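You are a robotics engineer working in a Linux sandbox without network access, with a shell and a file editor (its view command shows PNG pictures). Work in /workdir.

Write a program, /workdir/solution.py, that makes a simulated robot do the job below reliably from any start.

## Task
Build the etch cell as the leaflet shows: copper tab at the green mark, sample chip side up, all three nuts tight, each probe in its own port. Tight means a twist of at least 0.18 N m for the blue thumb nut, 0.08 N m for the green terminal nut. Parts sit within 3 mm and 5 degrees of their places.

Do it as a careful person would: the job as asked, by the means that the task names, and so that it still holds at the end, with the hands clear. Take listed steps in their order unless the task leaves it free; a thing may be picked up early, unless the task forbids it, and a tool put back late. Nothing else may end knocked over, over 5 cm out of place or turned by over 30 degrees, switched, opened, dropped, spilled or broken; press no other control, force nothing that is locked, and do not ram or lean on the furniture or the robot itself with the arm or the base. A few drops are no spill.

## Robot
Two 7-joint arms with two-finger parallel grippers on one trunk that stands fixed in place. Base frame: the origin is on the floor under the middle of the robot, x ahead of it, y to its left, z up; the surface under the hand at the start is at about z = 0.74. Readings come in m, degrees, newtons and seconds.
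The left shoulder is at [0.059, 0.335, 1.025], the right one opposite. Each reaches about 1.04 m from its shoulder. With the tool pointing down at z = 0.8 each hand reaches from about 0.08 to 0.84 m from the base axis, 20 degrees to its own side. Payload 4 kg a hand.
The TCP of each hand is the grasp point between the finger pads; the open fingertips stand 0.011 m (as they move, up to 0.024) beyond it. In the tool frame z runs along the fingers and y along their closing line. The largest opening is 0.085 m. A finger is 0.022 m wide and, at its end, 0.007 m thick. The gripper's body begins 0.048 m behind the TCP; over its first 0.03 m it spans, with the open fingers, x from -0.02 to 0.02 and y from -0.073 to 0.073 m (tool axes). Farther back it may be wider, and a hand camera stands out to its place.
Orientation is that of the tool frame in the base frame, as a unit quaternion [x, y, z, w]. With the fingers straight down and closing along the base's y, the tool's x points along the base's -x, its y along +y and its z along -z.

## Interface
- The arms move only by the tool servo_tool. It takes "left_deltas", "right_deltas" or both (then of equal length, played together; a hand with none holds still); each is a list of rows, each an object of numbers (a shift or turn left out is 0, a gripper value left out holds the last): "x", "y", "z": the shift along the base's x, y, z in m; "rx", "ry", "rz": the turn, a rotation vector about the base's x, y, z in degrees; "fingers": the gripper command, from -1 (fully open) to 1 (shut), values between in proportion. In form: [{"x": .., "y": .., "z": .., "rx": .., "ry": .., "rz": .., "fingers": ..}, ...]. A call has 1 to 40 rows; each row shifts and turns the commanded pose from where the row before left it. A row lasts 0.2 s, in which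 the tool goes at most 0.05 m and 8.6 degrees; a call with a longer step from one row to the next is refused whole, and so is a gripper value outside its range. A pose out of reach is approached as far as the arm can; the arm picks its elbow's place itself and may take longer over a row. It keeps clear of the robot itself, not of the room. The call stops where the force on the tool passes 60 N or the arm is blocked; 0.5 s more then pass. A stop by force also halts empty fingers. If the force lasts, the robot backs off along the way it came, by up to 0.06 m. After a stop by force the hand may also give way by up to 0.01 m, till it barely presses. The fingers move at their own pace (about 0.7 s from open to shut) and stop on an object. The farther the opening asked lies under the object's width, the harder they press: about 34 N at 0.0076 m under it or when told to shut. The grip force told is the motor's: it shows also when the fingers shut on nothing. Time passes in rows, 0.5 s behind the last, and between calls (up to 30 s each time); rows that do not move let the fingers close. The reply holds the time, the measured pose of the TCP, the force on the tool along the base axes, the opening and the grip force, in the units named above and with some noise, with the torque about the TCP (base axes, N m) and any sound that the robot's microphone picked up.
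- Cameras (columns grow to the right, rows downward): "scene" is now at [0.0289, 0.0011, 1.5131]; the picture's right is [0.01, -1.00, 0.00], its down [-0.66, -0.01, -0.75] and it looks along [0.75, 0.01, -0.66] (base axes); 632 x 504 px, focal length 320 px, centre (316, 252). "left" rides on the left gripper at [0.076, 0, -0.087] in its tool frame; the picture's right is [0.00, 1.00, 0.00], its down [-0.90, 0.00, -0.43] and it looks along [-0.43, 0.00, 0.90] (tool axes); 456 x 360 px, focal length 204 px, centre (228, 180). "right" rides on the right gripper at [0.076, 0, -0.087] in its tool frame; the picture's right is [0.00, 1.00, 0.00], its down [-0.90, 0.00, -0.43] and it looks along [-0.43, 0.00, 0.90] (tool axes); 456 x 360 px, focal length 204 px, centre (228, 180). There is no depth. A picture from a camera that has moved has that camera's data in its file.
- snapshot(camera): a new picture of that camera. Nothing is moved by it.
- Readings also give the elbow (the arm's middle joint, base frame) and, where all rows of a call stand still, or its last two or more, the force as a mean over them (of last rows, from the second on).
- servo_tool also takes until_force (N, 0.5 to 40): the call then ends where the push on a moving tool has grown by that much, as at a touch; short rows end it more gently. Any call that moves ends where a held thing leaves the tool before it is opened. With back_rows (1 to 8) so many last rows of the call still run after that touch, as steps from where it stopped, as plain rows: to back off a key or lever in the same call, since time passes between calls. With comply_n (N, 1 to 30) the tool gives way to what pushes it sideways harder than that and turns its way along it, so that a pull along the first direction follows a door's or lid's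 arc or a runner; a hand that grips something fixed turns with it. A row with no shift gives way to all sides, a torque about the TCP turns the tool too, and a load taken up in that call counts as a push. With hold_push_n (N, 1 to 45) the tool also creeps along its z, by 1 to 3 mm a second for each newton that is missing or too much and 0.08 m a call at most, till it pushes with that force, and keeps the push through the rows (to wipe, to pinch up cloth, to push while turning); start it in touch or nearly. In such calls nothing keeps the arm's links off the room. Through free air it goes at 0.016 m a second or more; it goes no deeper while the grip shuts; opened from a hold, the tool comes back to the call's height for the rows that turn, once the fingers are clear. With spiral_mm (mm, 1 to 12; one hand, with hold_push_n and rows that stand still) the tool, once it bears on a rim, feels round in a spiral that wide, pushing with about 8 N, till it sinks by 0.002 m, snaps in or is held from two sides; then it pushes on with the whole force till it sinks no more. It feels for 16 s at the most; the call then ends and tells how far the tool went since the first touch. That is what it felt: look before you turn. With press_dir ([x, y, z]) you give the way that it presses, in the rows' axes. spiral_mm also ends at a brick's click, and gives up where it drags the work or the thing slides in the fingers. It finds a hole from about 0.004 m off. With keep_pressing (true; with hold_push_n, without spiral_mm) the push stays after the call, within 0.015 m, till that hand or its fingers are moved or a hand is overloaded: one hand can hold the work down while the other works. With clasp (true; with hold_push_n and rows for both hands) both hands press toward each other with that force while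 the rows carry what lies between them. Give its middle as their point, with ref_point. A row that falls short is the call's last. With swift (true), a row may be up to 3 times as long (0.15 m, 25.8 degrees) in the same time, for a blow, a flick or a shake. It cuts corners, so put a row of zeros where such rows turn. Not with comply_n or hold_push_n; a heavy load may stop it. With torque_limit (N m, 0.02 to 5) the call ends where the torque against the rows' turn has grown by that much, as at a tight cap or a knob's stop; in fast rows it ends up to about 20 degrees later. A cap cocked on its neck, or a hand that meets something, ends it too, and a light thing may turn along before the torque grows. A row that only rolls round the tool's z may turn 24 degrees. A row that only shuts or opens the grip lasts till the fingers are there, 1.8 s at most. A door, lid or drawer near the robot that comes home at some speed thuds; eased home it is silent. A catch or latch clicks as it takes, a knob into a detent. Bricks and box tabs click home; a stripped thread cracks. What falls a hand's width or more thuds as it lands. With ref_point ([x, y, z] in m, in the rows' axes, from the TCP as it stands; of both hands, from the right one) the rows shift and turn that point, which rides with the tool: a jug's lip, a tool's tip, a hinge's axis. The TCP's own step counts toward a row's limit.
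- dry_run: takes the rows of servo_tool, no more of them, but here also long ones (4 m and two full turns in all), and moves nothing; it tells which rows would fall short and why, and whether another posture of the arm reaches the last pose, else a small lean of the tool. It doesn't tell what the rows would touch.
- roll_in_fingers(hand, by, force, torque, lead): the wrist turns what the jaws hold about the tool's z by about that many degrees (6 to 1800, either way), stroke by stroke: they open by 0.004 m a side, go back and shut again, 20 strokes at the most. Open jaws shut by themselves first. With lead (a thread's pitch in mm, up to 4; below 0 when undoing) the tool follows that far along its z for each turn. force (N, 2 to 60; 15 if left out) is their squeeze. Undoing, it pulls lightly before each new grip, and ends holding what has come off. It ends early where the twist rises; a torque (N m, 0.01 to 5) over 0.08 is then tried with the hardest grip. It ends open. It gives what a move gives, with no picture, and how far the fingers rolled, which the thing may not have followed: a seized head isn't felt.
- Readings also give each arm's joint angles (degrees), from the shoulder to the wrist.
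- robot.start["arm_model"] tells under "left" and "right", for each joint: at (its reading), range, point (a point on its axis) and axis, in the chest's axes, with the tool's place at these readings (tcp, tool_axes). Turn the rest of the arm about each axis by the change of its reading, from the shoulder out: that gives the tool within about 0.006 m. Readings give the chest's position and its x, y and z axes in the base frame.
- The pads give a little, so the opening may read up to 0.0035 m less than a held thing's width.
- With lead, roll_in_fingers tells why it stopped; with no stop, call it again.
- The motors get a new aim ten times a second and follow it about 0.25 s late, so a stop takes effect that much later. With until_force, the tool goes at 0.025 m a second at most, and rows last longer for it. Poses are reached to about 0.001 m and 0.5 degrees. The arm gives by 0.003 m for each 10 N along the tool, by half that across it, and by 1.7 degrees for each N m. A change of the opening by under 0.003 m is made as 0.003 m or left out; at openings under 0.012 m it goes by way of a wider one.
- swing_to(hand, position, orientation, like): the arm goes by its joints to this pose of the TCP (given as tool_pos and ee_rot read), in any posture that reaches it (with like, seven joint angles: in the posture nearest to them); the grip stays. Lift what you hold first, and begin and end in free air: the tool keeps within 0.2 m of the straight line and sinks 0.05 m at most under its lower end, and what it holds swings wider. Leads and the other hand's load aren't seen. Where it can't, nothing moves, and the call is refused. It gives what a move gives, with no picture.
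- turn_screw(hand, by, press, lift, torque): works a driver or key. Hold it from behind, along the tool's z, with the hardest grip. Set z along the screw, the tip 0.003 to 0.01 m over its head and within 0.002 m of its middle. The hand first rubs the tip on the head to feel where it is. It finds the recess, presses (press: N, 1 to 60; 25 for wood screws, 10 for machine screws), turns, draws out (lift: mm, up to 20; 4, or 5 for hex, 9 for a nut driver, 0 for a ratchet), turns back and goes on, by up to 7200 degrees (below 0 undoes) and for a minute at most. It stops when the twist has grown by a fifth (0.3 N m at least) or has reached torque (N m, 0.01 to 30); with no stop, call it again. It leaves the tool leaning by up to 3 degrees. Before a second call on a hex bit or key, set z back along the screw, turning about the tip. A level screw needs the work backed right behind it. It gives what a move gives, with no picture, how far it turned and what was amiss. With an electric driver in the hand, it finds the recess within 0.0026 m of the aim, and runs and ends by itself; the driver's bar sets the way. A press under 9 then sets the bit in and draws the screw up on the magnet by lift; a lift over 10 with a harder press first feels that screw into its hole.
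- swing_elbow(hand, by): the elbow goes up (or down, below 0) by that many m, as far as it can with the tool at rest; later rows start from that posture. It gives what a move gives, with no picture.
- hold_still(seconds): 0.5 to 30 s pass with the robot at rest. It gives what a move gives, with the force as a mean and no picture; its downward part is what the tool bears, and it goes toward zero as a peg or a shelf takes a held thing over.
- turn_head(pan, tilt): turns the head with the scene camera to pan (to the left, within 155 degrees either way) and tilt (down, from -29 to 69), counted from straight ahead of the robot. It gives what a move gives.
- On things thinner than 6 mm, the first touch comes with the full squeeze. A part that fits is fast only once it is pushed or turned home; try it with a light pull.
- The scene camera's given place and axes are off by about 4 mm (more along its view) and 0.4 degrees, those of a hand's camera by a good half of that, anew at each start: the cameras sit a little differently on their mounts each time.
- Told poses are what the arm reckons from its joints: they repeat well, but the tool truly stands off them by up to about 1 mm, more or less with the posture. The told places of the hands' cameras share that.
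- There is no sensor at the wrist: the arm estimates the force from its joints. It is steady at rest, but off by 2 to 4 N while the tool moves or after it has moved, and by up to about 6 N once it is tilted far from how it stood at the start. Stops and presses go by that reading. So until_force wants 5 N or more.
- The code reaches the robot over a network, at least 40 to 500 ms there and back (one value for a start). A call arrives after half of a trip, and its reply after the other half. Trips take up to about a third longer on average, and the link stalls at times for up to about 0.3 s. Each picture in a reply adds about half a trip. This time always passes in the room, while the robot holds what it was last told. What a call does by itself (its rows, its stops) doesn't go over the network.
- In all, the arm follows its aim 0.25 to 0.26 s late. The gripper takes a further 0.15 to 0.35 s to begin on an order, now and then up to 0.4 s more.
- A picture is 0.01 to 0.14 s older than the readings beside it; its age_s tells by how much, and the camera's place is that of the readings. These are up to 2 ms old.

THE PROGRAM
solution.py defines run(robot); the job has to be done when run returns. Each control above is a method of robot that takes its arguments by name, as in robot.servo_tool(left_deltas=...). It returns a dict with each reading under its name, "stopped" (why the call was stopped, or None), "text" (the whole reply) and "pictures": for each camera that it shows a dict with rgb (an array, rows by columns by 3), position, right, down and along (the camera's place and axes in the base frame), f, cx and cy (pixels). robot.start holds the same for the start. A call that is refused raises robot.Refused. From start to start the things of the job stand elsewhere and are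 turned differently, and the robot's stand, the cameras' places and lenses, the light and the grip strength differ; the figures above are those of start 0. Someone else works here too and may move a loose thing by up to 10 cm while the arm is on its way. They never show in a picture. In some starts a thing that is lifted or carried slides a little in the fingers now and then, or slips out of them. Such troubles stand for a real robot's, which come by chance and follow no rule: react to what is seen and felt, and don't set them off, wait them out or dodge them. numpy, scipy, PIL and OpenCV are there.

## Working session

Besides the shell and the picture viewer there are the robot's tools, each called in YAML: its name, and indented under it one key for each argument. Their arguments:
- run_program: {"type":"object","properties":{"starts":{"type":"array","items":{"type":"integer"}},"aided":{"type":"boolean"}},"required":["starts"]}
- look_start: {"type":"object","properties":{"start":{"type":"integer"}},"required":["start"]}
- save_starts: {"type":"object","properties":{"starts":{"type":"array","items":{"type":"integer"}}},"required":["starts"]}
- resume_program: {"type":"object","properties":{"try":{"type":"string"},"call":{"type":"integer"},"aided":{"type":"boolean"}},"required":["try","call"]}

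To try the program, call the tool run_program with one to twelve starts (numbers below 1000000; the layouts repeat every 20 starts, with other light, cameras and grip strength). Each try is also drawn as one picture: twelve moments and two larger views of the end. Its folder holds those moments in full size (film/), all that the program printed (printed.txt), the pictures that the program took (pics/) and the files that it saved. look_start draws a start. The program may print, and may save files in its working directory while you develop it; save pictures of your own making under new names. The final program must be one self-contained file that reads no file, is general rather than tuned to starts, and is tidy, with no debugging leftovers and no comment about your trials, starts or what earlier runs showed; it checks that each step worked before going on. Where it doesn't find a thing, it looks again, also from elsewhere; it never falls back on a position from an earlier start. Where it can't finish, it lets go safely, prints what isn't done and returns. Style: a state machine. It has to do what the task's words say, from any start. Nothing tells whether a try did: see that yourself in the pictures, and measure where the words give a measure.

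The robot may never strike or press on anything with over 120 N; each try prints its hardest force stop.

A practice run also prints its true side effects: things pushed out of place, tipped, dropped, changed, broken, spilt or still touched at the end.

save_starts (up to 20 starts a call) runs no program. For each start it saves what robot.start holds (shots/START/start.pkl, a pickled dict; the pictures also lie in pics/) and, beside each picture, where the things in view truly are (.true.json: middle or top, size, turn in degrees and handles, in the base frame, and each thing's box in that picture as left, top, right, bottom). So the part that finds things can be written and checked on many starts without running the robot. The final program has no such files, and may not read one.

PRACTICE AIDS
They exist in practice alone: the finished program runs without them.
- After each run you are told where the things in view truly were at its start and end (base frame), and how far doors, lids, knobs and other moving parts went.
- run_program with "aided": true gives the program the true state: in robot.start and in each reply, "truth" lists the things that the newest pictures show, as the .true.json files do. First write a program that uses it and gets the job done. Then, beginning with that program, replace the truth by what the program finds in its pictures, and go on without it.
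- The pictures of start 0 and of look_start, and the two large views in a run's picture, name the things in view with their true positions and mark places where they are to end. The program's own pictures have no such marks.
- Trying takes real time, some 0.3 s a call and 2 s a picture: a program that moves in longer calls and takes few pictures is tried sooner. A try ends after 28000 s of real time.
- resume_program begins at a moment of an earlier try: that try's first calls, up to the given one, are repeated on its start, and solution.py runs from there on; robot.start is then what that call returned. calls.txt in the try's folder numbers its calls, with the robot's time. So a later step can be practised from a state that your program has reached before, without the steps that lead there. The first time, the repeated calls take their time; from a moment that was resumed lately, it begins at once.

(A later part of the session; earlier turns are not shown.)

```bash
cd /workdir; cat src/b_vision.py | head -330
```

```text
# ---------------------------------------------------------------------------------------------
# Pictures
# ---------------------------------------------------------------------------------------------

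def to_hsv(rgb):
    return cv2.cvtColor(np.float32(rgb).reshape(-1, 1, 3) / 255, cv2.COLOR_RGB2HSV).reshape(rgb.shape)


def sample(image, pixels):
    """The image at an array of pixel positions with two leading axes; zero outside of it."""
    return cv2.remap(image, np.float32(pixels), None, cv2.INTER_LINEAR)


class View:
    """A hand camera's picture. It shares `mount`, the error of the camera's told place, with its hand."""

    def __init__(self, picture, tcp, mount, opening):
        self.rgb = cv2.GaussianBlur(np.float32(picture["rgb"]), (0, 0), 0.6)
        self.focal = picture["f"]
        self.centre = np.array([picture["cx"], picture["cy"]]) - 0.5
        axes = np.array([picture["right"], picture["down"], picture["along"]]).T
        self.tool = frame(tcp, Rotation.from_matrix(axes @ CAMERA_IN_TOOL[:3, :3].T).as_rotvec(degrees=True))
        self.told = self.tool @ CAMERA_IN_TOOL
        self.mount = mount
        self.masks = {}
        self.free = np.zeros(self.rgb.shape[:2], np.float32)
        self.free[2:-2, 2:-2] = 1
        for hull in gripper_hulls(opening):
            corners = cv2.convexHull(np.int32(np.round(self.project(carry(self.tool, hull)))))
            cv2.fillConvexPoly(self.free, corners, 0)
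        self.free = cv2.erode(self.free, np.ones((3, 3), np.uint8))

    def camera(self, mount=None):
        mount = self.mount if mount is None else mount
        return self.told @ frame(mount[:3], mount[3:])

    @property
    def eye(self):
        return self.camera()[:3, 3]

    def project(self, points, mount=None):
        local = carry(inv(self.camera(mount)), points)
        return local[..., :2] / np.maximum(local[..., 2:], 1.0) * self.focal + self.centre

    def on_plane(self, pixel, z):
        ray = self.camera()[:3, :3] @ np.append((pixel - self.centre) / self.focal, 1)
        return self.eye + ray * (z - self.eye[2]) / min(ray[2], -1e-6)

    def scale(self, point):
        """Pixels per millimetre at a point."""
        return self.focal / max(carry(inv(self.camera()), point)[2], 1.0)

    def shows(self, pixels):
        return sample(self.free, pixels[None])[0] > 0.99

    def colours(self, points):
        """The HSV colours at those of the points that are in view."""
        pixels = self.project(points)
        seen = self.shows(pixels)
        return to_hsv(sample(self.rgb, pixels[None])[0])[seen]

    def mask(self, colour):
        if colour not in self.masks:
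            self.masks[colour] = np.uint8((colour.match(to_hsv(self.rgb)) > 0.5) & (self.free > 0))
        return self.masks[colour]

    def trace(self, pixels, normals, span, colour=None, inset=0.0):
        """Finds an edge along each outward normal: its offset, and whether there is a clear one.

        An edge counts for more if it has the colour on its inner side, behind a wall that is inset pixels wide.
        """
        steps = np.arange(-span - 2.5, span + 1.01, 0.5)
        along = normals[:, ::-1] * (1, -1)
        lines = pixels[:, None] + steps[:, None] * normals[:, None]
        profile = sum(sample(self.rgb, lines + k * along[:, None]) for k in (-1, 0, 1)) / 3
        slope = norm(profile[:, 4:] - profile[:, 2:-2], axis=2)
        offsets = steps[3:-1]
        before, peak, after = slope[:, :-2], slope[:, 1:-1], slope[:, 2:]
        merit = np.sqrt(peak) * (peak >= before) * (peak > after) * np.exp(-0.5 * (offsets[1:-1] / span) ** 2)
        if colour is not None:
            inside = sample(self.rgb, lines[:, :-6] - (inset * normals.T).T[:, None])
            merit *= 0.35 + 0.65 * colour.match(to_hsv(inside))
        rows, best = np.arange(len(pixels)), merit.argmax(axis=1)
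        before, peak, after = before[rows, best], peak[rows, best], after[rows, best]
        offset = offsets[1:-1][best] + 0.25 * np.clip((after - before) / np.maximum(2 * peak - before - after, 1e-3), -1, 1)
        return offset, (merit[rows, best] > 0) & (peak > 5)


def solve(residuals, start, centre, sigma, rounds=3, trust=1.0):
    """Robust least squares on residuals in units of their noise, with a normal prior on the unknowns.

    trust, under 1, allows for residuals that are not independent of each other.
    """
    x = np.array(start, float)
    free = np.flatnonzero(sigma)
    for _ in range(rounds):
        r = residuals(x)
        jacobian = np.array([(residuals(x + 0.01 * np.eye(len(x))[i]) - r) / 0.01 for i in free]).T
        weighted = trust * jacobian.T / (1 + (r / 1.5) ** 2)
        prior = np.asarray(sigma, float)[free] ** -2
        x[free] -= np.linalg.solve(weighted @ jacobian + np.diag(prior), weighted @ r + prior * (x - centre)[free])
    return x


@dataclass
class Fit:
    pose: np.ndarray
    quality: float


# ---------------------------------------------------------------------------------------------
# Fitting parts to the edges in the pictures
# ---------------------------------------------------------------------------------------------

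@lru_cache(maxsize=None)
def edge_samples(kind):
    """Points on the slab's edges, their outward normals, the depth of the wall under each and whether its foot shows."""
    samples = []
    for outline in kind.outlines:
        for start, end in zip(np.array(outline.path[:-1], float), np.array(outline.path[1:], float)):
            length = norm(end - start)
            way = (end - start) / length
            samples += [((*(start + s * way), outline.z), (way[1], -way[0], 0), outline.depth, outline.footed)
                        for s in np.linspace(2.5, length - 2.5, int(length / (3 if length < 60 else 5)))]
    for x, radius, z, depth in kind.holes:
        samples += [(way * radius + (x, 0, z), -way, depth, False) for way in circle(1, 0, 12)]
    return tuple(map(np.array, zip(*samples)))


def hidden(eye, points, thing, margin):
    """Whether the thing's boxes, grown by a margin, stand between the eye and each point."""
    to_local = inv(thing.pose)
    start = carry(to_local, points)
    way = carry(to_local, eye) - start
    way[np.abs(way) < 1e-6] = 1e-6
    result = np.zeros(len(points), bool)
    for box in thing.kind.boxes:
        corners = box.corners()
        times = (np.array([corners[0] - margin, corners[6] + margin])[:, None] - start) / way
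        result |= np.maximum(times.min(axis=0).max(axis=1), 0) < np.minimum(times.max(axis=0).min(axis=1), 1)
    return result


def screened(eye, points, things, margin):
    """Whether any of the things hides each point."""
    return np.any([np.zeros(len(points), bool), *(hidden(eye, points, thing, margin) for thing in things)], axis=0)


def image_normals(view, points, outward, along):
    pixels = view.project(points)
    tangent = view.project(points + 0.5 * along) - pixels
    normals = tangent[:, ::-1] * (1, -1) / np.maximum(norm(tangent, axis=1, keepdims=True), 1e-9)
    sign = np.sign(np.sum(normals * (view.project(points + 0.5 * outward) - pixels), axis=1))
    return pixels, normals * sign[:, None]


@dataclass
class Edges:
    """Model points, and the picture's edges that were matched to them."""
    view: View
    points: np.ndarray
    pixels: np.ndarray
    normals: np.ndarray
    noise: np.ndarray
    sought: int

    def misses(self, pose, mount=None):
        return np.sum((self.view.project(carry(pose, self.points), mount) - self.pixels) * self.normals, axis=1)


def slab_edges(kind, pose, view, span, others=()):
    """The slab's silhouette, and the top edges over walls that show wide enough to tell both apart."""
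    tops, normals, depths, footed = edge_samples(kind)
    feet, outward = tops - depths[:, None] * UP, normals @ pose[:3, :3].T
    pixels, across = image_normals(view, carry(pose, tops), outward, np.cross(pose[:3, 2], outward))
    wall = np.sum((view.project(carry(pose, feet)) - pixels) * across, axis=1)
    at_foot = footed & (wall > 0)
    at_top = ~at_foot | (wall > 2 * span)
    local, outward = np.vstack([tops[at_top], feet[at_foot]]), np.vstack([outward[at_top], outward[at_foot]])
    noise = 0.12 * span + np.append(0.3 * np.clip(wall[at_top], 0, 2.5), 0.15 * np.clip(wall[at_foot], 0, 1.5))

    points = carry(pose, local)
    pixels, across = image_normals(view, points, outward, np.cross(pose[:3, 2], outward))
    seen = view.shows(pixels) & view.shows(pixels + 2 * across) & view.shows(pixels - 2 * across)
    seen &= ~hidden(view.eye, points, Thing(kind, pose), -0.3) & ~screened(view.eye, points, others, 2.0)
    offset, clear = view.trace(pixels, across, span, kind.colour, np.append(0 * wall[at_top], wall[at_foot]))
    use = seen & clear
    return Edges(view, local[use], (pixels + offset[:, None] * across)[use], across[use], noise[use], int(seen.sum()))


def filled_in(corners, spacing):
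    """The corners of a polygon, and points on its longer sides."""
    return np.vstack([np.linspace(start, end, int(norm(end - start) / spacing) + 2)[:-1]
                      for start, end in zip(corners, np.roll(corners, -1, axis=0))])


def round_edges(kind, pose, view, span, others=()):
    """The silhouette of a round part, as far as nothing hides it: its rims' outer arcs and the sides of a shaft."""
    rims = [np.vstack([circle(diameter / 2, z, int(20 + 1.5 * diameter)) for z in ends]) for diameter, *ends in kind.drums]
    shapes = [np.float32(view.project(carry(pose, rim))) for rim in rims]
    parts = [(np.zeros((0, 3)), np.zeros((0, 2)), np.zeros((0, 2)), np.zeros(0, bool), np.zeros(0, bool))]
    for (diameter, bottom, top), rim, shape in zip(kind.drums, rims, shapes):
        corners = np.flatnonzero(~screened(view.eye, carry(pose, rim), others, -1.5))
        if len(corners) < 3 or diameter < 4:
            continue
        local = rim[corners[cv2.convexHull(shape[corners], returnPoints=False)[:, 0]]]
        if top - bottom > 4 * diameter:
            local = filled_in(local, 4)
        pixels = np.float32(view.project(carry(pose, local)))
        tangents = np.roll(pixels, -1, axis=0) - np.roll(pixels, 1, axis=0)
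        across = tangents[:, ::-1] * (1, -1) / np.maximum(norm(tangents, axis=1, keepdims=True), 1e-6)
        seen = view.shows(pixels) & view.shows(pixels + 2 * across)
        for other in shapes:
            if other is not shape:
                seen &= cover(pixels, other, 1.5, 0.1) < 0.5
        offset, clear = view.trace(pixels, across, span, kind.colour if diameter == kind.width else None)
        parts.append((local, pixels + offset[:, None] * across, across, seen, seen & clear))
    local, pixels, across, seen, use = map(np.concatenate, zip(*parts))
    return Edges(view, local[use], pixels[use], across[use], np.full(use.sum(), 0.3 + 0.12 * span), int(seen.sum()))


def face_points(kind):
    """Points on the slab's top faces, a little inside their edges."""
    points, normals, *_ = edge_samples(kind)
    return points - 3 * normals


def face_match(kind, pose, views, others=()):
    """The share of the slab's top that has its colour."""
    colours = []
    for view in views:
        points = carry(pose, face_points(kind))
        seen = ~hidden(view.eye, points, Thing(kind, pose), -0.3) & ~screened(view.eye, points, others, 1.0)
        if seen.any():
            colours.append(view.colours(points[seen]))
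    colours = np.vstack(colours) if colours else np.zeros((0, 3))
    if len(colours) < 10:
        return 0.0
    return float(surface_match(kind, colours).mean())


def surface_match(kind, hsv):
    match = kind.colour.match(hsv)
    if kind is COPPER:      # glare bleaches the bare metal
        match = np.maximum(match, 0.6 * Colour(value=(0.93, 2)).match(hsv))
    return match


NARROW, WIDE = (3, 2, 2), (7, 5, 3, 2, 2)       # how many pixels far edges are sought, round by round


def fit_edges(kind, guess, views, sigma, spans=WIDE, others=(), axes=None):
    """Fits the pose to the edges. sigma tells how well the guess is known, in the given axes or the part's own."""
    axes = guess if axes is None else axes
    slab = isinstance(kind, Slab)

    def pose_at(v):
        return axes @ frame(v[:3], v[3:]) @ inv(axes) @ guess

    x = np.zeros(6)
    for span in spans:
        found = [(slab_edges if slab else round_edges)(kind, pose_at(x), view, span, others) for view in views]
        if sum(len(edges.points) for edges in found) < (20 if slab else 8):
            return Fit(guess, 0.0)
        x = solve(lambda v: np.concatenate([e.misses(pose_at(v)) / e.noise for e in found]),
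                  x, np.zeros(6), sigma, trust=1.0 if slab else 0.3)
    pose = pose_at(x)
    close = sum(np.sum(np.abs(edges.misses(pose)) < 0.7 + edges.noise) for edges in found)
    share = close / sum(edges.sought for edges in found)
    colour = face_match(kind, pose, views, others) / 0.5 if slab else round_match(kind, pose, views) / 0.4
    return Fit(pose, share * min(1.0, colour))


WORKSPACE = ((270, -700), (870, 700))


def top_view(kind, views, z, xs, ys):
    """The views blended on a level plane: where they show it, the slab's colour there and the edges' tensor."""
    grid = np.dstack([*np.meshgrid(xs, ys), np.full((len(ys), len(xs)), z)])
    total, weights = 0.0, 0.0
    for view in views:
        pixels = view.project(grid)
        top = sample(view.rgb, pixels)
        weight = cv2.erode(np.float32(sample(view.free, pixels) > 0.99), np.ones((3, 3), np.uint8))
        weight *= np.float32((view.eye[2] - z) / norm(grid - view.eye, axis=2)) ** 10
        along_x, along_y = (cv2.Sobel(top, cv2.CV_32F, *order, scale=0.2) for order in ((1, 0), (0, 1)))
        tensor = [np.sum(a * b, axis=2) for a, b in ((along_x, along_x), (along_x, along_y), (along_y, along_y))]
        total = total + weight * np.float32([surface_match(kind, to_hsv(top)), *tensor])
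        weights = weights + weight
    return np.float32(weights > 0), *(total / np.maximum(weights, 1e-12))


def slab_candidates(kind, views, z, count=4):
    """Rough poses of a slab whose underside is near z, by matching its outline in a top view."""
    cell = 4.0
    outline = kind.outlines[0]
    xs, ys = (np.arange(low - 60, high + 60, cell) for low, high in zip(*WORKSPACE))
    valid, match, xx, xy, yy = top_view(kind, views, z + outline.z, xs, ys)
    local, normals, *_ = edge_samples(kind)
    on_outline = (local[:, 2] == outline.z) & (np.abs(normals).max(axis=1) == 1)
    local, normals = local[on_outline], normals[on_outline]
    inside = local - (3 if kind is BODY else 8) * normals
    half = int(np.abs(local[:, :2]).max() * 1.45 / cell) + 2

    def mean_over(image, points, yaw):
        kernel = np.zeros((2 * half + 1,) * 2, np.float32)
        cells = np.int32(np.round(carry(level((0, 0, 0), yaw), points)[:, :2] / cell)) + half
        np.add.at(kernel, (cells[:, 1], cells[:, 0]), 1 / len(points))
        seen, total = (cv2.filter2D(a, -1, kernel, borderType=cv2.BORDER_CONSTANT) for a in (valid, image * valid))
        return (total / np.maximum(seen, 0.6)).clip(0)

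    best, best_yaw = np.zeros(valid.shape), np.zeros(valid.shape)
    for yaw in np.arange(0, 360 // len(kind.turns), 4):
        score = mean_over(match, inside, yaw)
        for axis, power in ((0, 0.4), (1, 0.8)):
            c, s, _ = heading(yaw + 90 * axis)
            across = (c * c * xx + 2 * c * s * xy + s * s * yy).clip(0)
            edge = np.float32(np.clip((np.sqrt(across) - np.sqrt((xx + yy - across).clip(0))) / 18, 0, 1))
            score = score * mean_over(edge, local[np.abs(normals[:, axis]) == 1], yaw) ** power
        best_yaw[score > best] = yaw
        best = np.maximum(best, score)
    poses = []
    while len(poses) < count and best.max() > 0.15:
        row, column = np.unravel_index(best.argmax(), best.shape)
        poses.append(level((xs[column], ys[row], z), best_yaw[row, column]))
        cv2.circle(best, (int(column), int(row)), int(kind.width / 2 / cell), 0, -1)
    return poses
```

```bash
cd /workdir; cat src/b_vision.py | tail -n +331; cat dev/tail.py; cat dev/p5.py
```

```text
def in_workspace(point):
    return bool(np.all(point[:2] > WORKSPACE[0]) and np.all(point[:2] < WORKSPACE[1]))


# ---------------------------------------------------------------------------------------------
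# Finding round parts by drawing them into the picture
# ---------------------------------------------------------------------------------------------

def patches(view, colour):
    """The middle and the area of each patch of a colour."""
    _, _, stats, middles = cv2.connectedComponentsWithStats(view.mask(colour))
    return [(middle, area) for middle, area in zip(middles[1:], stats[1:, cv2.CC_STAT_AREA]) if area >= 8]


def cover(pixels, corners, swell, blur):
    """How much of each pixel the convex hull of the corners covers, in a blurred picture."""
    hull = cv2.convexHull(np.float32(corners))[:, 0]
    outward = (np.roll(hull, -1, axis=0) - hull)[:, ::-1] * np.float32((1, -1))
    outward /= np.maximum(norm(outward, axis=1, keepdims=True), 1e-6)
    distance = (outward @ pixels.T - np.sum(outward * hull, axis=1, keepdims=True)).max(axis=0)
    return 0.5 - 0.5 * np.tanh((distance - np.float32(swell)) / np.float32(blur))


class Window:
    """The pixels on and round a part, and the background that they would show without it."""

    def __init__(self, kind, pose, view, blur, others):
        self.view, self.blur = view, np.hypot(1.2 * blur, 1.1)
        eye = carry(inv(pose), view.eye)[2]
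        self.shapes = []        # the walls and faces as convex shapes, the farthest first
        for diameter, bottom, top in kind.drums_toward(eye):
            middle = carry(pose, [(0, 0, (bottom + top) / 2)])
            if top < kind.high and screened(view.eye, middle, others, 0)[0]:
                continue
            face = top if 2 * eye > bottom + top else bottom
            self.shapes += [np.vstack([circle(diameter / 2, z) for z in (bottom, top)]), circle(diameter / 2, face)]
            bore = circle(kind.bore / 2, face)
        if kind.bore:
            self.shapes.append(bore)

        part = np.zeros(view.free.shape, np.uint8)
        for shape in self.shapes:
            cv2.fillConvexPoly(part, cv2.convexHull(np.int32(np.round(view.project(carry(pose, shape))))), 1)
        left, top, width, height = cv2.boundingRect(part)
        left, top = max(left - 16, 0), max(top - 16, 0)
        area = np.s_[top:top + height + 32, left:left + width + 32]
        rgb, free, part = view.rgb[area], view.free[area], part[area]
        part = part | (grown(part, 6) & view.mask(kind.colour)[area])
        outside = free * (1 - grown(part, 2))
        background = sum(share * cv2.GaussianBlur(np.dstack([rgb * outside[..., None], outside]), (0, 0), reach)
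                         for share, reach in ((1, 1), (1e-3, 6)))
        background = background[..., :3] / np.maximum(background[..., 3:], 1e-12)
        change = cv2.GaussianBlur((rgb - background) * (free * grown(part, 2))[..., None], (0, 0), blur)
        use = grown(part, int(1.5 + blur)) * free > 0
        if blur > 1.5:
            use[::2] = use[:, ::2] = False
        self.pixels = np.float32(np.argwhere(use)[:, ::-1] + (left, top))
        self.background = cv2.GaussianBlur(background, (0, 0), blur)[use]
        self.colours = self.background + change[use]

    def misses(self, pose, swell):
        """The picture less the drawn part, whose shapes get the colours and shading that suit best."""
        slope = (self.pixels - self.pixels.mean(axis=0)).T / 20
        open_share, layers = 1.0, []
        for index, shape in reversed(list(enumerate(self.shapes))):
            share = open_share * cover(self.pixels, self.view.project(carry(pose, shape)), swell, self.blur)
            layers += [share] if index % 2 else [share, *(share * slope)]
            open_share = open_share - share
        layers = np.array(layers)
        own = self.colours - open_share[:, None] * self.background
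        return own - layers.T @ np.linalg.solve(layers @ layers.T + 0.01 * np.eye(len(layers)), layers @ own)

    def explained(self, pose, swell):
        left, whole = (np.minimum(norm(change, axis=1), 60) ** 2
                       for change in (self.misses(pose, swell), self.colours - self.background))
        return 1 - left.sum() / (whole + 1).sum()


def grown(mask, by):
    return cv2.dilate(mask, cv2.getStructuringElement(cv2.MORPH_ELLIPSE, (2 * by + 1,) * 2))


def round_match(kind, pose, views):
    """The share of the part's coloured drum that has its colour."""
    points = carry(pose, np.vstack([circle(0.36 * kind.width, z) for z in (kind.high - 1, kind.high)]))
    matches = np.concatenate([kind.colour.paled(0.4).match(view.colours(points)) for view in views])
    return float(matches.mean()) if len(matches) >= 10 else 0.0


def nudged(kind, pose, by):
    """The pose of a round part, shifted and turned about its middle in its own axes."""
    return pose @ frame(kind.middle * UP) @ frame(by[:3], by[3:6]) @ frame(-kind.middle * UP)


def fit_round(kind, guess, views, sigma, others=()):
    """Fits the pose to the pictures. sigma tells how well the guess is known, in the part's own axes."""
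    x = np.zeros(7)     # the last unknown is how much the lens widens or narrows the shapes
    for blur in (2.5, 1.6, 0.7, 0.7):
        windows = [Window(kind, nudged(kind, guess, x), view, blur, others) for view in views]
        windows = [window for window in windows if len(window.pixels) > 25]
        if not windows:
            return Fit(guess, 0.0)
        x = solve(lambda v: np.concatenate([w.misses(nudged(kind, guess, v), v[6]).ravel() for w in windows]) / (20 * blur),
                  x, np.zeros(7), (*sigma, 0.2), trust=0.06 * blur ** 3)
    pose = nudged(kind, guess, x)
    explained = np.mean([window.explained(pose, x[6]) for window in windows])
    return Fit(pose, float(explained) * min(1.0, round_match(kind, pose, views) / 0.4))


class Patch:
    """The pixels on and round a part, and how much of each has the part's colour."""

    def __init__(self, kind, pose, view, blur):
        self.kind, self.view, self.blur = kind, view, np.hypot(1.2 * blur, 0.8)
        middle = middle_of(kind, pose)
        reach = min(0.8 * np.hypot(kind.width, kind.high - kind.low) * view.scale(middle) + 2 * blur, 60)
        steps = np.arange(-reach, reach, max(1.0, 0.7 * blur))
        pixels = np.dstack(np.meshgrid(steps, steps)).reshape(-1, 2)
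        pixels = np.float32(pixels[norm(pixels, axis=1) < reach] + view.project(middle))
        mask = cv2.GaussianBlur(np.float32(view.mask(kind.colour.paled(0.6))), (0, 0), blur)
        seen = view.shows(pixels)
        self.pixels, self.shares = pixels[seen], sample(mask, pixels[None])[0][seen]

    def misses(self, pose, swell):
        """The part drawn at this pose less the picture. Its narrow drums and its bore are not coloured."""
        kind, drawn = self.kind, 0.0
        eye = carry(inv(pose), self.view.eye)[2]

        def covered(points, grow):
            return cover(self.pixels, self.view.project(carry(pose, points)), grow, self.blur)

        for diameter, bottom, top in kind.drums_toward(eye):
            coloured = diameter > 0.9 * kind.width
            rims = np.vstack([circle(diameter / 2, z) for z in (bottom, top)])
            drawn += (coloured - drawn) * covered(rims, swell if coloured else -swell)
        if kind.bore and not 0 < eye < kind.height:
            drawn *= 1 - 0.6 * covered(circle(kind.bore / 2, kind.height if eye > 0 else 0), -swell)
        return drawn - self.shares


def fit_patch(kind, guess, views, sigma):
    """Fits the pose to the part's colour alone, which shadows and shiny steel don't mislead."""
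    x = np.zeros(7)
    for blur in (2.5, 1.5, 0.8, 0.8):
        patches = [Patch(kind, nudged(kind, guess, x), view, blur) for view in views]
        patches = [patch for patch in patches if len(patch.pixels) > 25]
        if not patches:
            return Fit(guess, 0.0)

        def misses(v):
            return np.concatenate([patch.misses(nudged(kind, guess, v), v[6]) for patch in patches])

        x = solve(lambda v: misses(v) / 0.2, x, np.zeros(7), (*sigma, 0.3), trust=0.3)
    return Fit(nudged(kind, guess, x), 1 - 1.3 * np.sum(misses(x) ** 2) / sum(np.sum(p.shares ** 2) + 1 for p in patches))


def centred_at(kind, point, tilt=0.0, way=0.0):
    """The pose of a round part with its middle at the point, tilted toward a bearing."""
    return level(point, way) @ frame(turn=(0, tilt, 0)) @ frame(-kind.middle * UP)


def best_of(fits):
    return max(fits, key=lambda fit: fit.quality)


def confirmed(kind, fit, views):
    """The fit, with its quality lowered unless the part's colour fills its shape."""
    return Fit(fit.pose, min(fit.quality, 0.25 + fit_patch(kind, fit.pose, views, (1, 1, 1, 0, 0, 0)).quality))


def fit_standing(kind, point, views, others):
    """Fits a round part that stands upright or leans on something."""
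    upright = fit_round(kind, centred_at(kind, point), views, (8, 8, 8, 0, 0, 0), others)
    point = middle_of(kind, upright.pose) if upright.quality > 0.5 else point
    leaning = best_of(fit_round(kind, centred_at(kind, point, 20, way), views, (4, 4, 4, 20, 20, 0), others)
                      for way in range(0, 360, 90))
    fit = leaning if 12 < tilt_of(leaning.pose) < 50 and leaning.quality > upright.quality + 0.012 else upright
    return confirmed(kind, fit, views)


def shaft_contrast(pose, views):
    """How much the shaft of a probe that lies at this pose stands out from both of its sides."""
    line, side = carry(pose, np.outer(np.linspace(4, 38, 12), UP)), 5 * np.cross(pose[:3, 2], UP)
    left, shaft, right = (np.vstack([sample(view.rgb, view.project(line + k * side)[None])[0] for view in views]) for k in (-1, 0, 1))
    return np.median(np.minimum(norm(shaft - left, axis=1), norm(shaft - right, axis=1)))


def fit_fallen(kind, point, views):
    """Fits a nut or a probe that lies on its side, or a nut that stands on its head."""
    poses = [centred_at(kind, point, 90, way) for way in range(0, 360, 45)] + [centred_at(kind, point, 180)] * (kind in NUTS)
    fit = best_of(fit_patch(kind, pose, views, (8, 8, 8, 25, 3, 0)) for pose in poses)
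    if kind in PROBES:      # its head looks the same either way round
        fit.pose = max((nudged(kind, fit.pose, (0, 0, 0, way + off, 0, 0)) for way in (0, 180) for off in (0, -2, 2, -4, 4)),
                       key=lambda pose: shaft_contrast(pose, views))
        fit.quality *= min(1.0, shaft_contrast(fit.pose, views) / 20)
    return fit


def fit_any_way_up(kind, point, views, others=()):
    if kind in PROBES:
        return fit_fallen(kind, point, views)
    standing = fit_standing(kind, point, views, others)
    sure = standing.quality > 0.85 and underside(kind, standing.pose) > TABLE_Z - 2.5
    return standing if sure or kind not in NUTS else best_of([standing, fit_fallen(kind, point, views)])


def round_candidates(kind, views, z):
    """Points near height z where the views show a patch of the part's colour and size, the surest first."""
    sightings = []
    for view in views:
        for pixel, area in patches(view, kind.colour):
            point = view.on_plane(pixel, z)
            size = area / (kind.width * max(kind.width, kind.high - kind.low) * view.scale(point) ** 2)
            if in_workspace(point) and 0.2 < size < 2.2:
                sightings.append(point)
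    points = []
    while sightings:
        group = max(([p for p in sightings if norm(p - seed) < 13] for seed in sightings), key=len)
        points.append(np.mean(group, axis=0))
        sightings = [p for p in sightings if norm(p - points[-1]) > 14]
    return points


def hidden_share(eye, point, others):
    """How much of the point's surroundings other things hide from the eye."""
    return screened(eye, point + circle(10, 4, 12), others, -1).mean()


def nearest_views(views, point, others):
    """Up to three of the views that show the point and its surroundings, the nearest first."""
    showing = [view for view in views if view.shows(view.project(point + circle(12, 0, 8))).all()]
    shares = [hidden_share(view.eye, point, others) for view in showing]
    clear = [view for view, share in zip(showing, shares) if share < min(shares) + 0.3]
    return sorted(clear, key=lambda view: norm(view.eye - point))[:3]


# ---------------------------------------------------------------------------------------------
# Calibrating a hand camera
# ---------------------------------------------------------------------------------------------

def pad_edges(view, span):
    """The outlines of the wide open finger pads, matched in the picture."""
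    samples = []
    for side in (-1, 1):
        y, z = side * WIDEST / 2, 10.05
        samples += [((-10.2, y, z - back), (0, -side, 0), (0, 0, 1)) for back in np.linspace(5, 20, 5)]
        samples += [((x, y, z), (0, -side, 0), (1, 0, 0)) for x in np.linspace(-7, 7, 5)]
        samples += [((9.3, y + side * out, z), (1, 0, 0), (0, 1, 0)) for out in (2, 3, 4, 5)]
    local, outward, along = np.array(samples, float).transpose(1, 0, 2)
    axes = view.tool[:3, :3].T
    pixels, across = image_normals(view, carry(view.tool, local), outward @ axes, along @ axes)
    offset, clear = view.trace(pixels, across, span, Colour(value=(-1, 0.4)))
    found = pixels + offset[:, None] * across
    use = clear & (sample(view.rgb, (found + 3 * across)[None])[0].max(axis=1) > 100)
    return Edges(view, local[use], found[use], across[use], np.full(use.sum(), 0.15 * span), len(local))


def calibrate(views, base):
    """Finds the views' mount error from the finger pads and from the base seen from several sides."""
    mount = views[0].mount
    x = np.zeros(6)
    for span in (9, 6, 4, 3, 2, 2):
        pads = [pad_edges(view, span) for view in views]
        pose = base @ level(x[:3], x[5])
        edges = [slab_edges(BASE, pose, view, span) for view in views]

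        def residuals(v):
            moved = base @ level(v[:3], v[5])
            return np.concatenate([e.misses(moved, v[6:]) / e.noise for e in edges]
                                  + [e.misses(e.view.tool, v[6:]) / e.noise for e in pads])

        result = solve(residuals, np.append(x, mount), np.zeros(12), (20, 20, 3, 0, 0, 5, 3, 3, 3, 0.3, 0.3, 0.3), 4)
        x, mount[:] = result[:6], result[6:]
    pose = base @ level(x[:3], x[5])
    close = sum(np.sum(np.abs(e.misses(pose)) < 0.7 + e.noise) for e in edges)
    return Fit(pose, close / max(sum(e.sought for e in edges), 1))


# ======================================= DEV ONLY ============================================
import os as _os, pickle as _pk, json as _js, time as _tm, traceback as _tb, sys as _sys, io as _io
_CFG = _js.load(open('/workdir/dev/cfg.json'))
_LOG = None
_N = [0]; _LAST = ['left']
def _P(*a):
    print(*a, file=_LOG, flush=True)
def _ps(T):
    return 'None' if T is None else '[%.1f %.1f %.1f y%.1f t%.1f]' % (*T[:3, 3], yaw_of(T), tilt_of(T))
def _d(a, b):
    d = inv(a) @ b
    return '(%.2f %.2f %.2f | %.1f %.1f %.1f)' % (*d[:3, 3], *turn_between(np.eye(4), d))
_print = print
def print(*a, **k):
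    if 'file' in k: return _print(*a, **k)
    _P('PRINT', *a)
    _print('#%d' % _N[0], *a)

_call = Link.call
def _logged_call(self, control, **kw):
    t = _tm.time()
    try:
        r = _call(self, control, **kw)
    except Trouble as e:
        _P('  REFUSED', control, e); raise
    if control != 'dry_run' or _CFG.get('count_dry', True): _N[0] += 1
    h = kw.get('hand') or kw.get('camera') or ('left' if 'left_deltas' in kw else 'right')
    R = self.readings
    if control == 'snapshot':
        p = dict(r['pictures'][h]); cv2.imwrite('views/%03d.png' % _N[0], p.pop('rgb')[..., ::-1])
        _pk.dump((p, 1000 * np.array(R[h + '_tool_pos']) - _HE.get(h, 0) * UP, h, 1000 * R[h + '_opening']), open('views/%03d.pkl' % _N[0], 'wb'))
    elif control == 'hold_still' and kw['seconds'] == 0.5:
        h = _LAST[0]; _P('  #%d hold %s F %s' % (_N[0], np.round(np.array(R[h + '_tool_pos']) * 1000, 1).tolist(), R.get(h + '_mean force')))
    elif control == 'dry_run':
        _P('  #%d dry %s' % (_N[0], r['text'][:200]))
    else:
        rows = kw.get(h + '_deltas', []); _LAST[0] = h
        extra = {k: v for k, v in kw.items() if 'deltas' not in k and k not in ('hand', 'position', 'orientation', 'like')}
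        _P('  #%d t%.0f %s %s n%d %s pos %s F %s open %.1f gf %.0f j %s %s' % (_N[0], R['time_s'], control[:5], h[0], len(rows), extra or '', np.round(np.array(R[h + '_tool_pos']) * 1000, 1).tolist(), R[h + '_contact_force'], 1000 * R[h + '_opening'], R[h + '_grasp_force'], [int(v) for v in R[h + '_joint angles']], 'STOP ' + r['stopped'][:110] if r['stopped'] else '') + (' yaw %.0f tq %s' % (yaw_of(frame(turn=Rotation.from_quat(R[h + '_ee_rot']).as_rotvec(degrees=True)) @ DOWN), R[h + '_wrist_torque'][2]) if 'torque_limit' in kw or control == 'roll_in_fingers' else ''))
        known = ('time_s', 'left', 'right', 'chest', 'head', 'stopped')
        rest = [l for l in r['text'].split('\n') if not l.startswith(known)]
        if rest: _P('     ', ' | '.join(rest)[:400])
    return r
Link.call = _logged_call

_look = Hand.look
def _logged_look(self):
    _HE[self.name] = self.height_error
    v = _look(self); v.n = _N[0]; v.opening = self.opening
    _META[v.n] = (self.name, v.opening)
    return v
Hand.look = _logged_look
_META = {}; _FITS = []; _HE = {}
_DEPTH = [0]
def _wrap_fit(f, name):
    def g(kind, guess, views, *a, **k):
        _DEPTH[0] += 1
        try: fit = f(kind, guess, views, *a, **k)
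        finally: _DEPTH[0] -= 1
        if not _DEPTH[0]:
            ns = [v.n for v in views]
            G = guess if np.ndim(guess) == 2 else centred_at(kind, guess)
            _P('    %s %s %s q%.2f %s d%s' % (name, kind.name, ns, fit.quality, _ps(fit.pose), _d(G, fit.pose)))
            _FITS.append((name, kind.name, ns, G, fit.pose, fit.quality))
        return fit
    return g
fit_edges = _wrap_fit(fit_edges, 'edge'); fit_round = _wrap_fit(fit_round, 'round'); fit_any_way_up = _wrap_fit(fit_any_way_up, 'any'); fit_patch = _wrap_fit(fit_patch, 'patch')
_cal = calibrate
def calibrate(views, base):
    f = _cal(views, base); _P('    calibrate', np.round(views[0].mount, 2), _ps(f.pose), 'q%.2f' % f.quality); return f

if _CFG.get('troubles'): MOST_TROUBLES = _CFG['troubles']
if _CFG.get('lenient'):
    _check = Job.check
    def _lenient(self):
        try: return _check(self)
        except Trouble as e:
            if 'not seen in its seat' not in str(e): raise
            print('LENIENT', self.step.kind.name, e)
            self.thing.pose, self.thing.seated = self.world.seat(self.step), True; self.done[self.step] = self.thing
            return State.NEXT_STEP
    Job.check = _lenient
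_KINDS = {k.name: k for k in [BASE, PLATE_TRAY, CELL_TRAY, LEAFLET] + [s.kind for s in STEPS]}
class _Pickler(_pk.Pickler):
    def persistent_id(self, o):
        if isinstance(o, (Slab, Round)): return ('kind', o.name)
        if isinstance(o, Step): return ('step', STEPS.index(o))
        if isinstance(o, State): return ('state', o.name)
        if isinstance(o, Link): return ('link',)
        if isinstance(o, type) and o in (Job, Hand, World, Thing, Plan, Target): return ('cls', o.__name__)
        if isinstance(o, View): return ('view', o.n, o.mount)
def _save(job, name):
    with open(name, 'wb') as f: _Pickler(f).dump(job)
def _view(folder, n, mount):
    p, tcp, name, opening = _pk.load(open('%s/views/%03d.pkl' % (folder, n), 'rb'))
    p['rgb'] = cv2.imread('%s/views/%03d.png' % (folder, n))[..., ::-1]
    v = View(p, tcp, mount, opening); v.n = n
    return v
def _load(name, link):
    class U(_pk.Unpickler):
        def persistent_load(self, i):
            if i[0] == 'view':
                try: return _view(_os.path.dirname(_os.path.dirname(name)), i[1], i[2])
                except Exception: return None
            return {'kind': lambda: _KINDS[i[1]], 'step': lambda: STEPS[i[1]], 'state': lambda: State[i[1]], 'link': lambda: link, 'cls': lambda: globals()[i[1]]}[i[0]]()
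    job = U(open(name, 'rb')).load()
    job.views = [v for v in job.views if v is not None]
    return job

def run(robot):
    global _LOG
    _LOG = open('log.txt', 'w'); _os.makedirs('states', exist_ok=True); _os.makedirs('views', exist_ok=True)
    t0 = _tm.time(); _prev = None
    if _CFG.get('resume'):
        link = Link(robot); job = _load(_CFG['resume'], link)
        link.readings = {**_pk.load(open(_CFG['resume'] + '.r', 'rb')), **link.readings}
        _N[0] = int(_os.path.basename(_CFG['resume']).split('_')[0])
    else:
        job = Job(robot)
    if _CFG.get('patch'): globals()['job'] = job; exec(open(_CFG['patch']).read(), globals())
    try:
        while job.state is not State.DONE:
            name = 'states/%04d_%s' % (_N[0], job.state.name)
            _save(job, name); _pk.dump({k: v for k, v in job.link.readings.items() if k not in ('pictures', 'truth')}, open(name + '.r', 'wb'))
            _pk.dump(dict(meta=_META, fits=_FITS, mounts={h.name: h.mount for h in job.hands}), open('meta.pkl', 'wb'))
            _P('== %s %s call %d real %.0f' % (job.state.name, job.step.kind.name, _N[0], _tm.time() - t0))
            if job.state is State.PICK:
                p = job.plan; _P('    plan', p.hand.name, 'seat' if job.to_seat else 'spot', 'grip', _d(np.eye(4) @ DOWN, p.grip), 'take', _ps(p.start @ p.grip @ DOWN), 'leave', _ps(p.goal @ p.grip @ DOWN))
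            if job.state is State.NEXT_STEP and _prev is State.SURVEY:
                for t in job.world.things(): _P('    found', t.kind.name, _ps(t.pose))
                miss = [t.kind.name for t in job.world.parts if t.pose is None]
                if miss: _print('not found in survey', miss)
            if _CFG.get('stop') and job.state.name == _CFG['stop'][0] and len(job.done) >= _CFG['stop'][1]: break
            _prev = job.state; job.state = job.advance()
    except Exception:
        _P(_tb.format_exc()); _print(_tb.format_exc()[-700:])
    _pk.dump(dict(meta=_META, fits=_FITS, mounts={h.name: h.mount for h in job.hands}), open('meta.pkl', 'wb'))
    _print('steps done', len(job.done), 'calls', _N[0], 'real %.0f' % (_tm.time() - t0), 'cpu %.0f' % _tm.process_time(), 'MB', __import__('resource').getrusage(0).ru_maxrss // 1024)
_ns=Job.next_step; _once=[]
def _next(self):
    if len(self.done)==10 and not _once:
        _once.append(1)
        for step in STEPS[7:9]:
            self.step,self.thing=step,self.done[step]; pose=self.thing.pose
            try:
                self.reach_round_nut(); self.held=None
                for tq in (0.18,0.3):
                    r=self.link.call('roll_in_fingers',hand=self.hand.name,by=90,lead=1.25,torque=tq); self.hand.aim=None
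                    _P('RETEST',tq,r['fingers rolled'],r['stopped'])
                self.release(); self.rise()
            except Trouble as e: _P('RETEST trouble',e); self.held=None
            self.thing.pose=pose
    return _ns(self)
Job.next_step=_next
```

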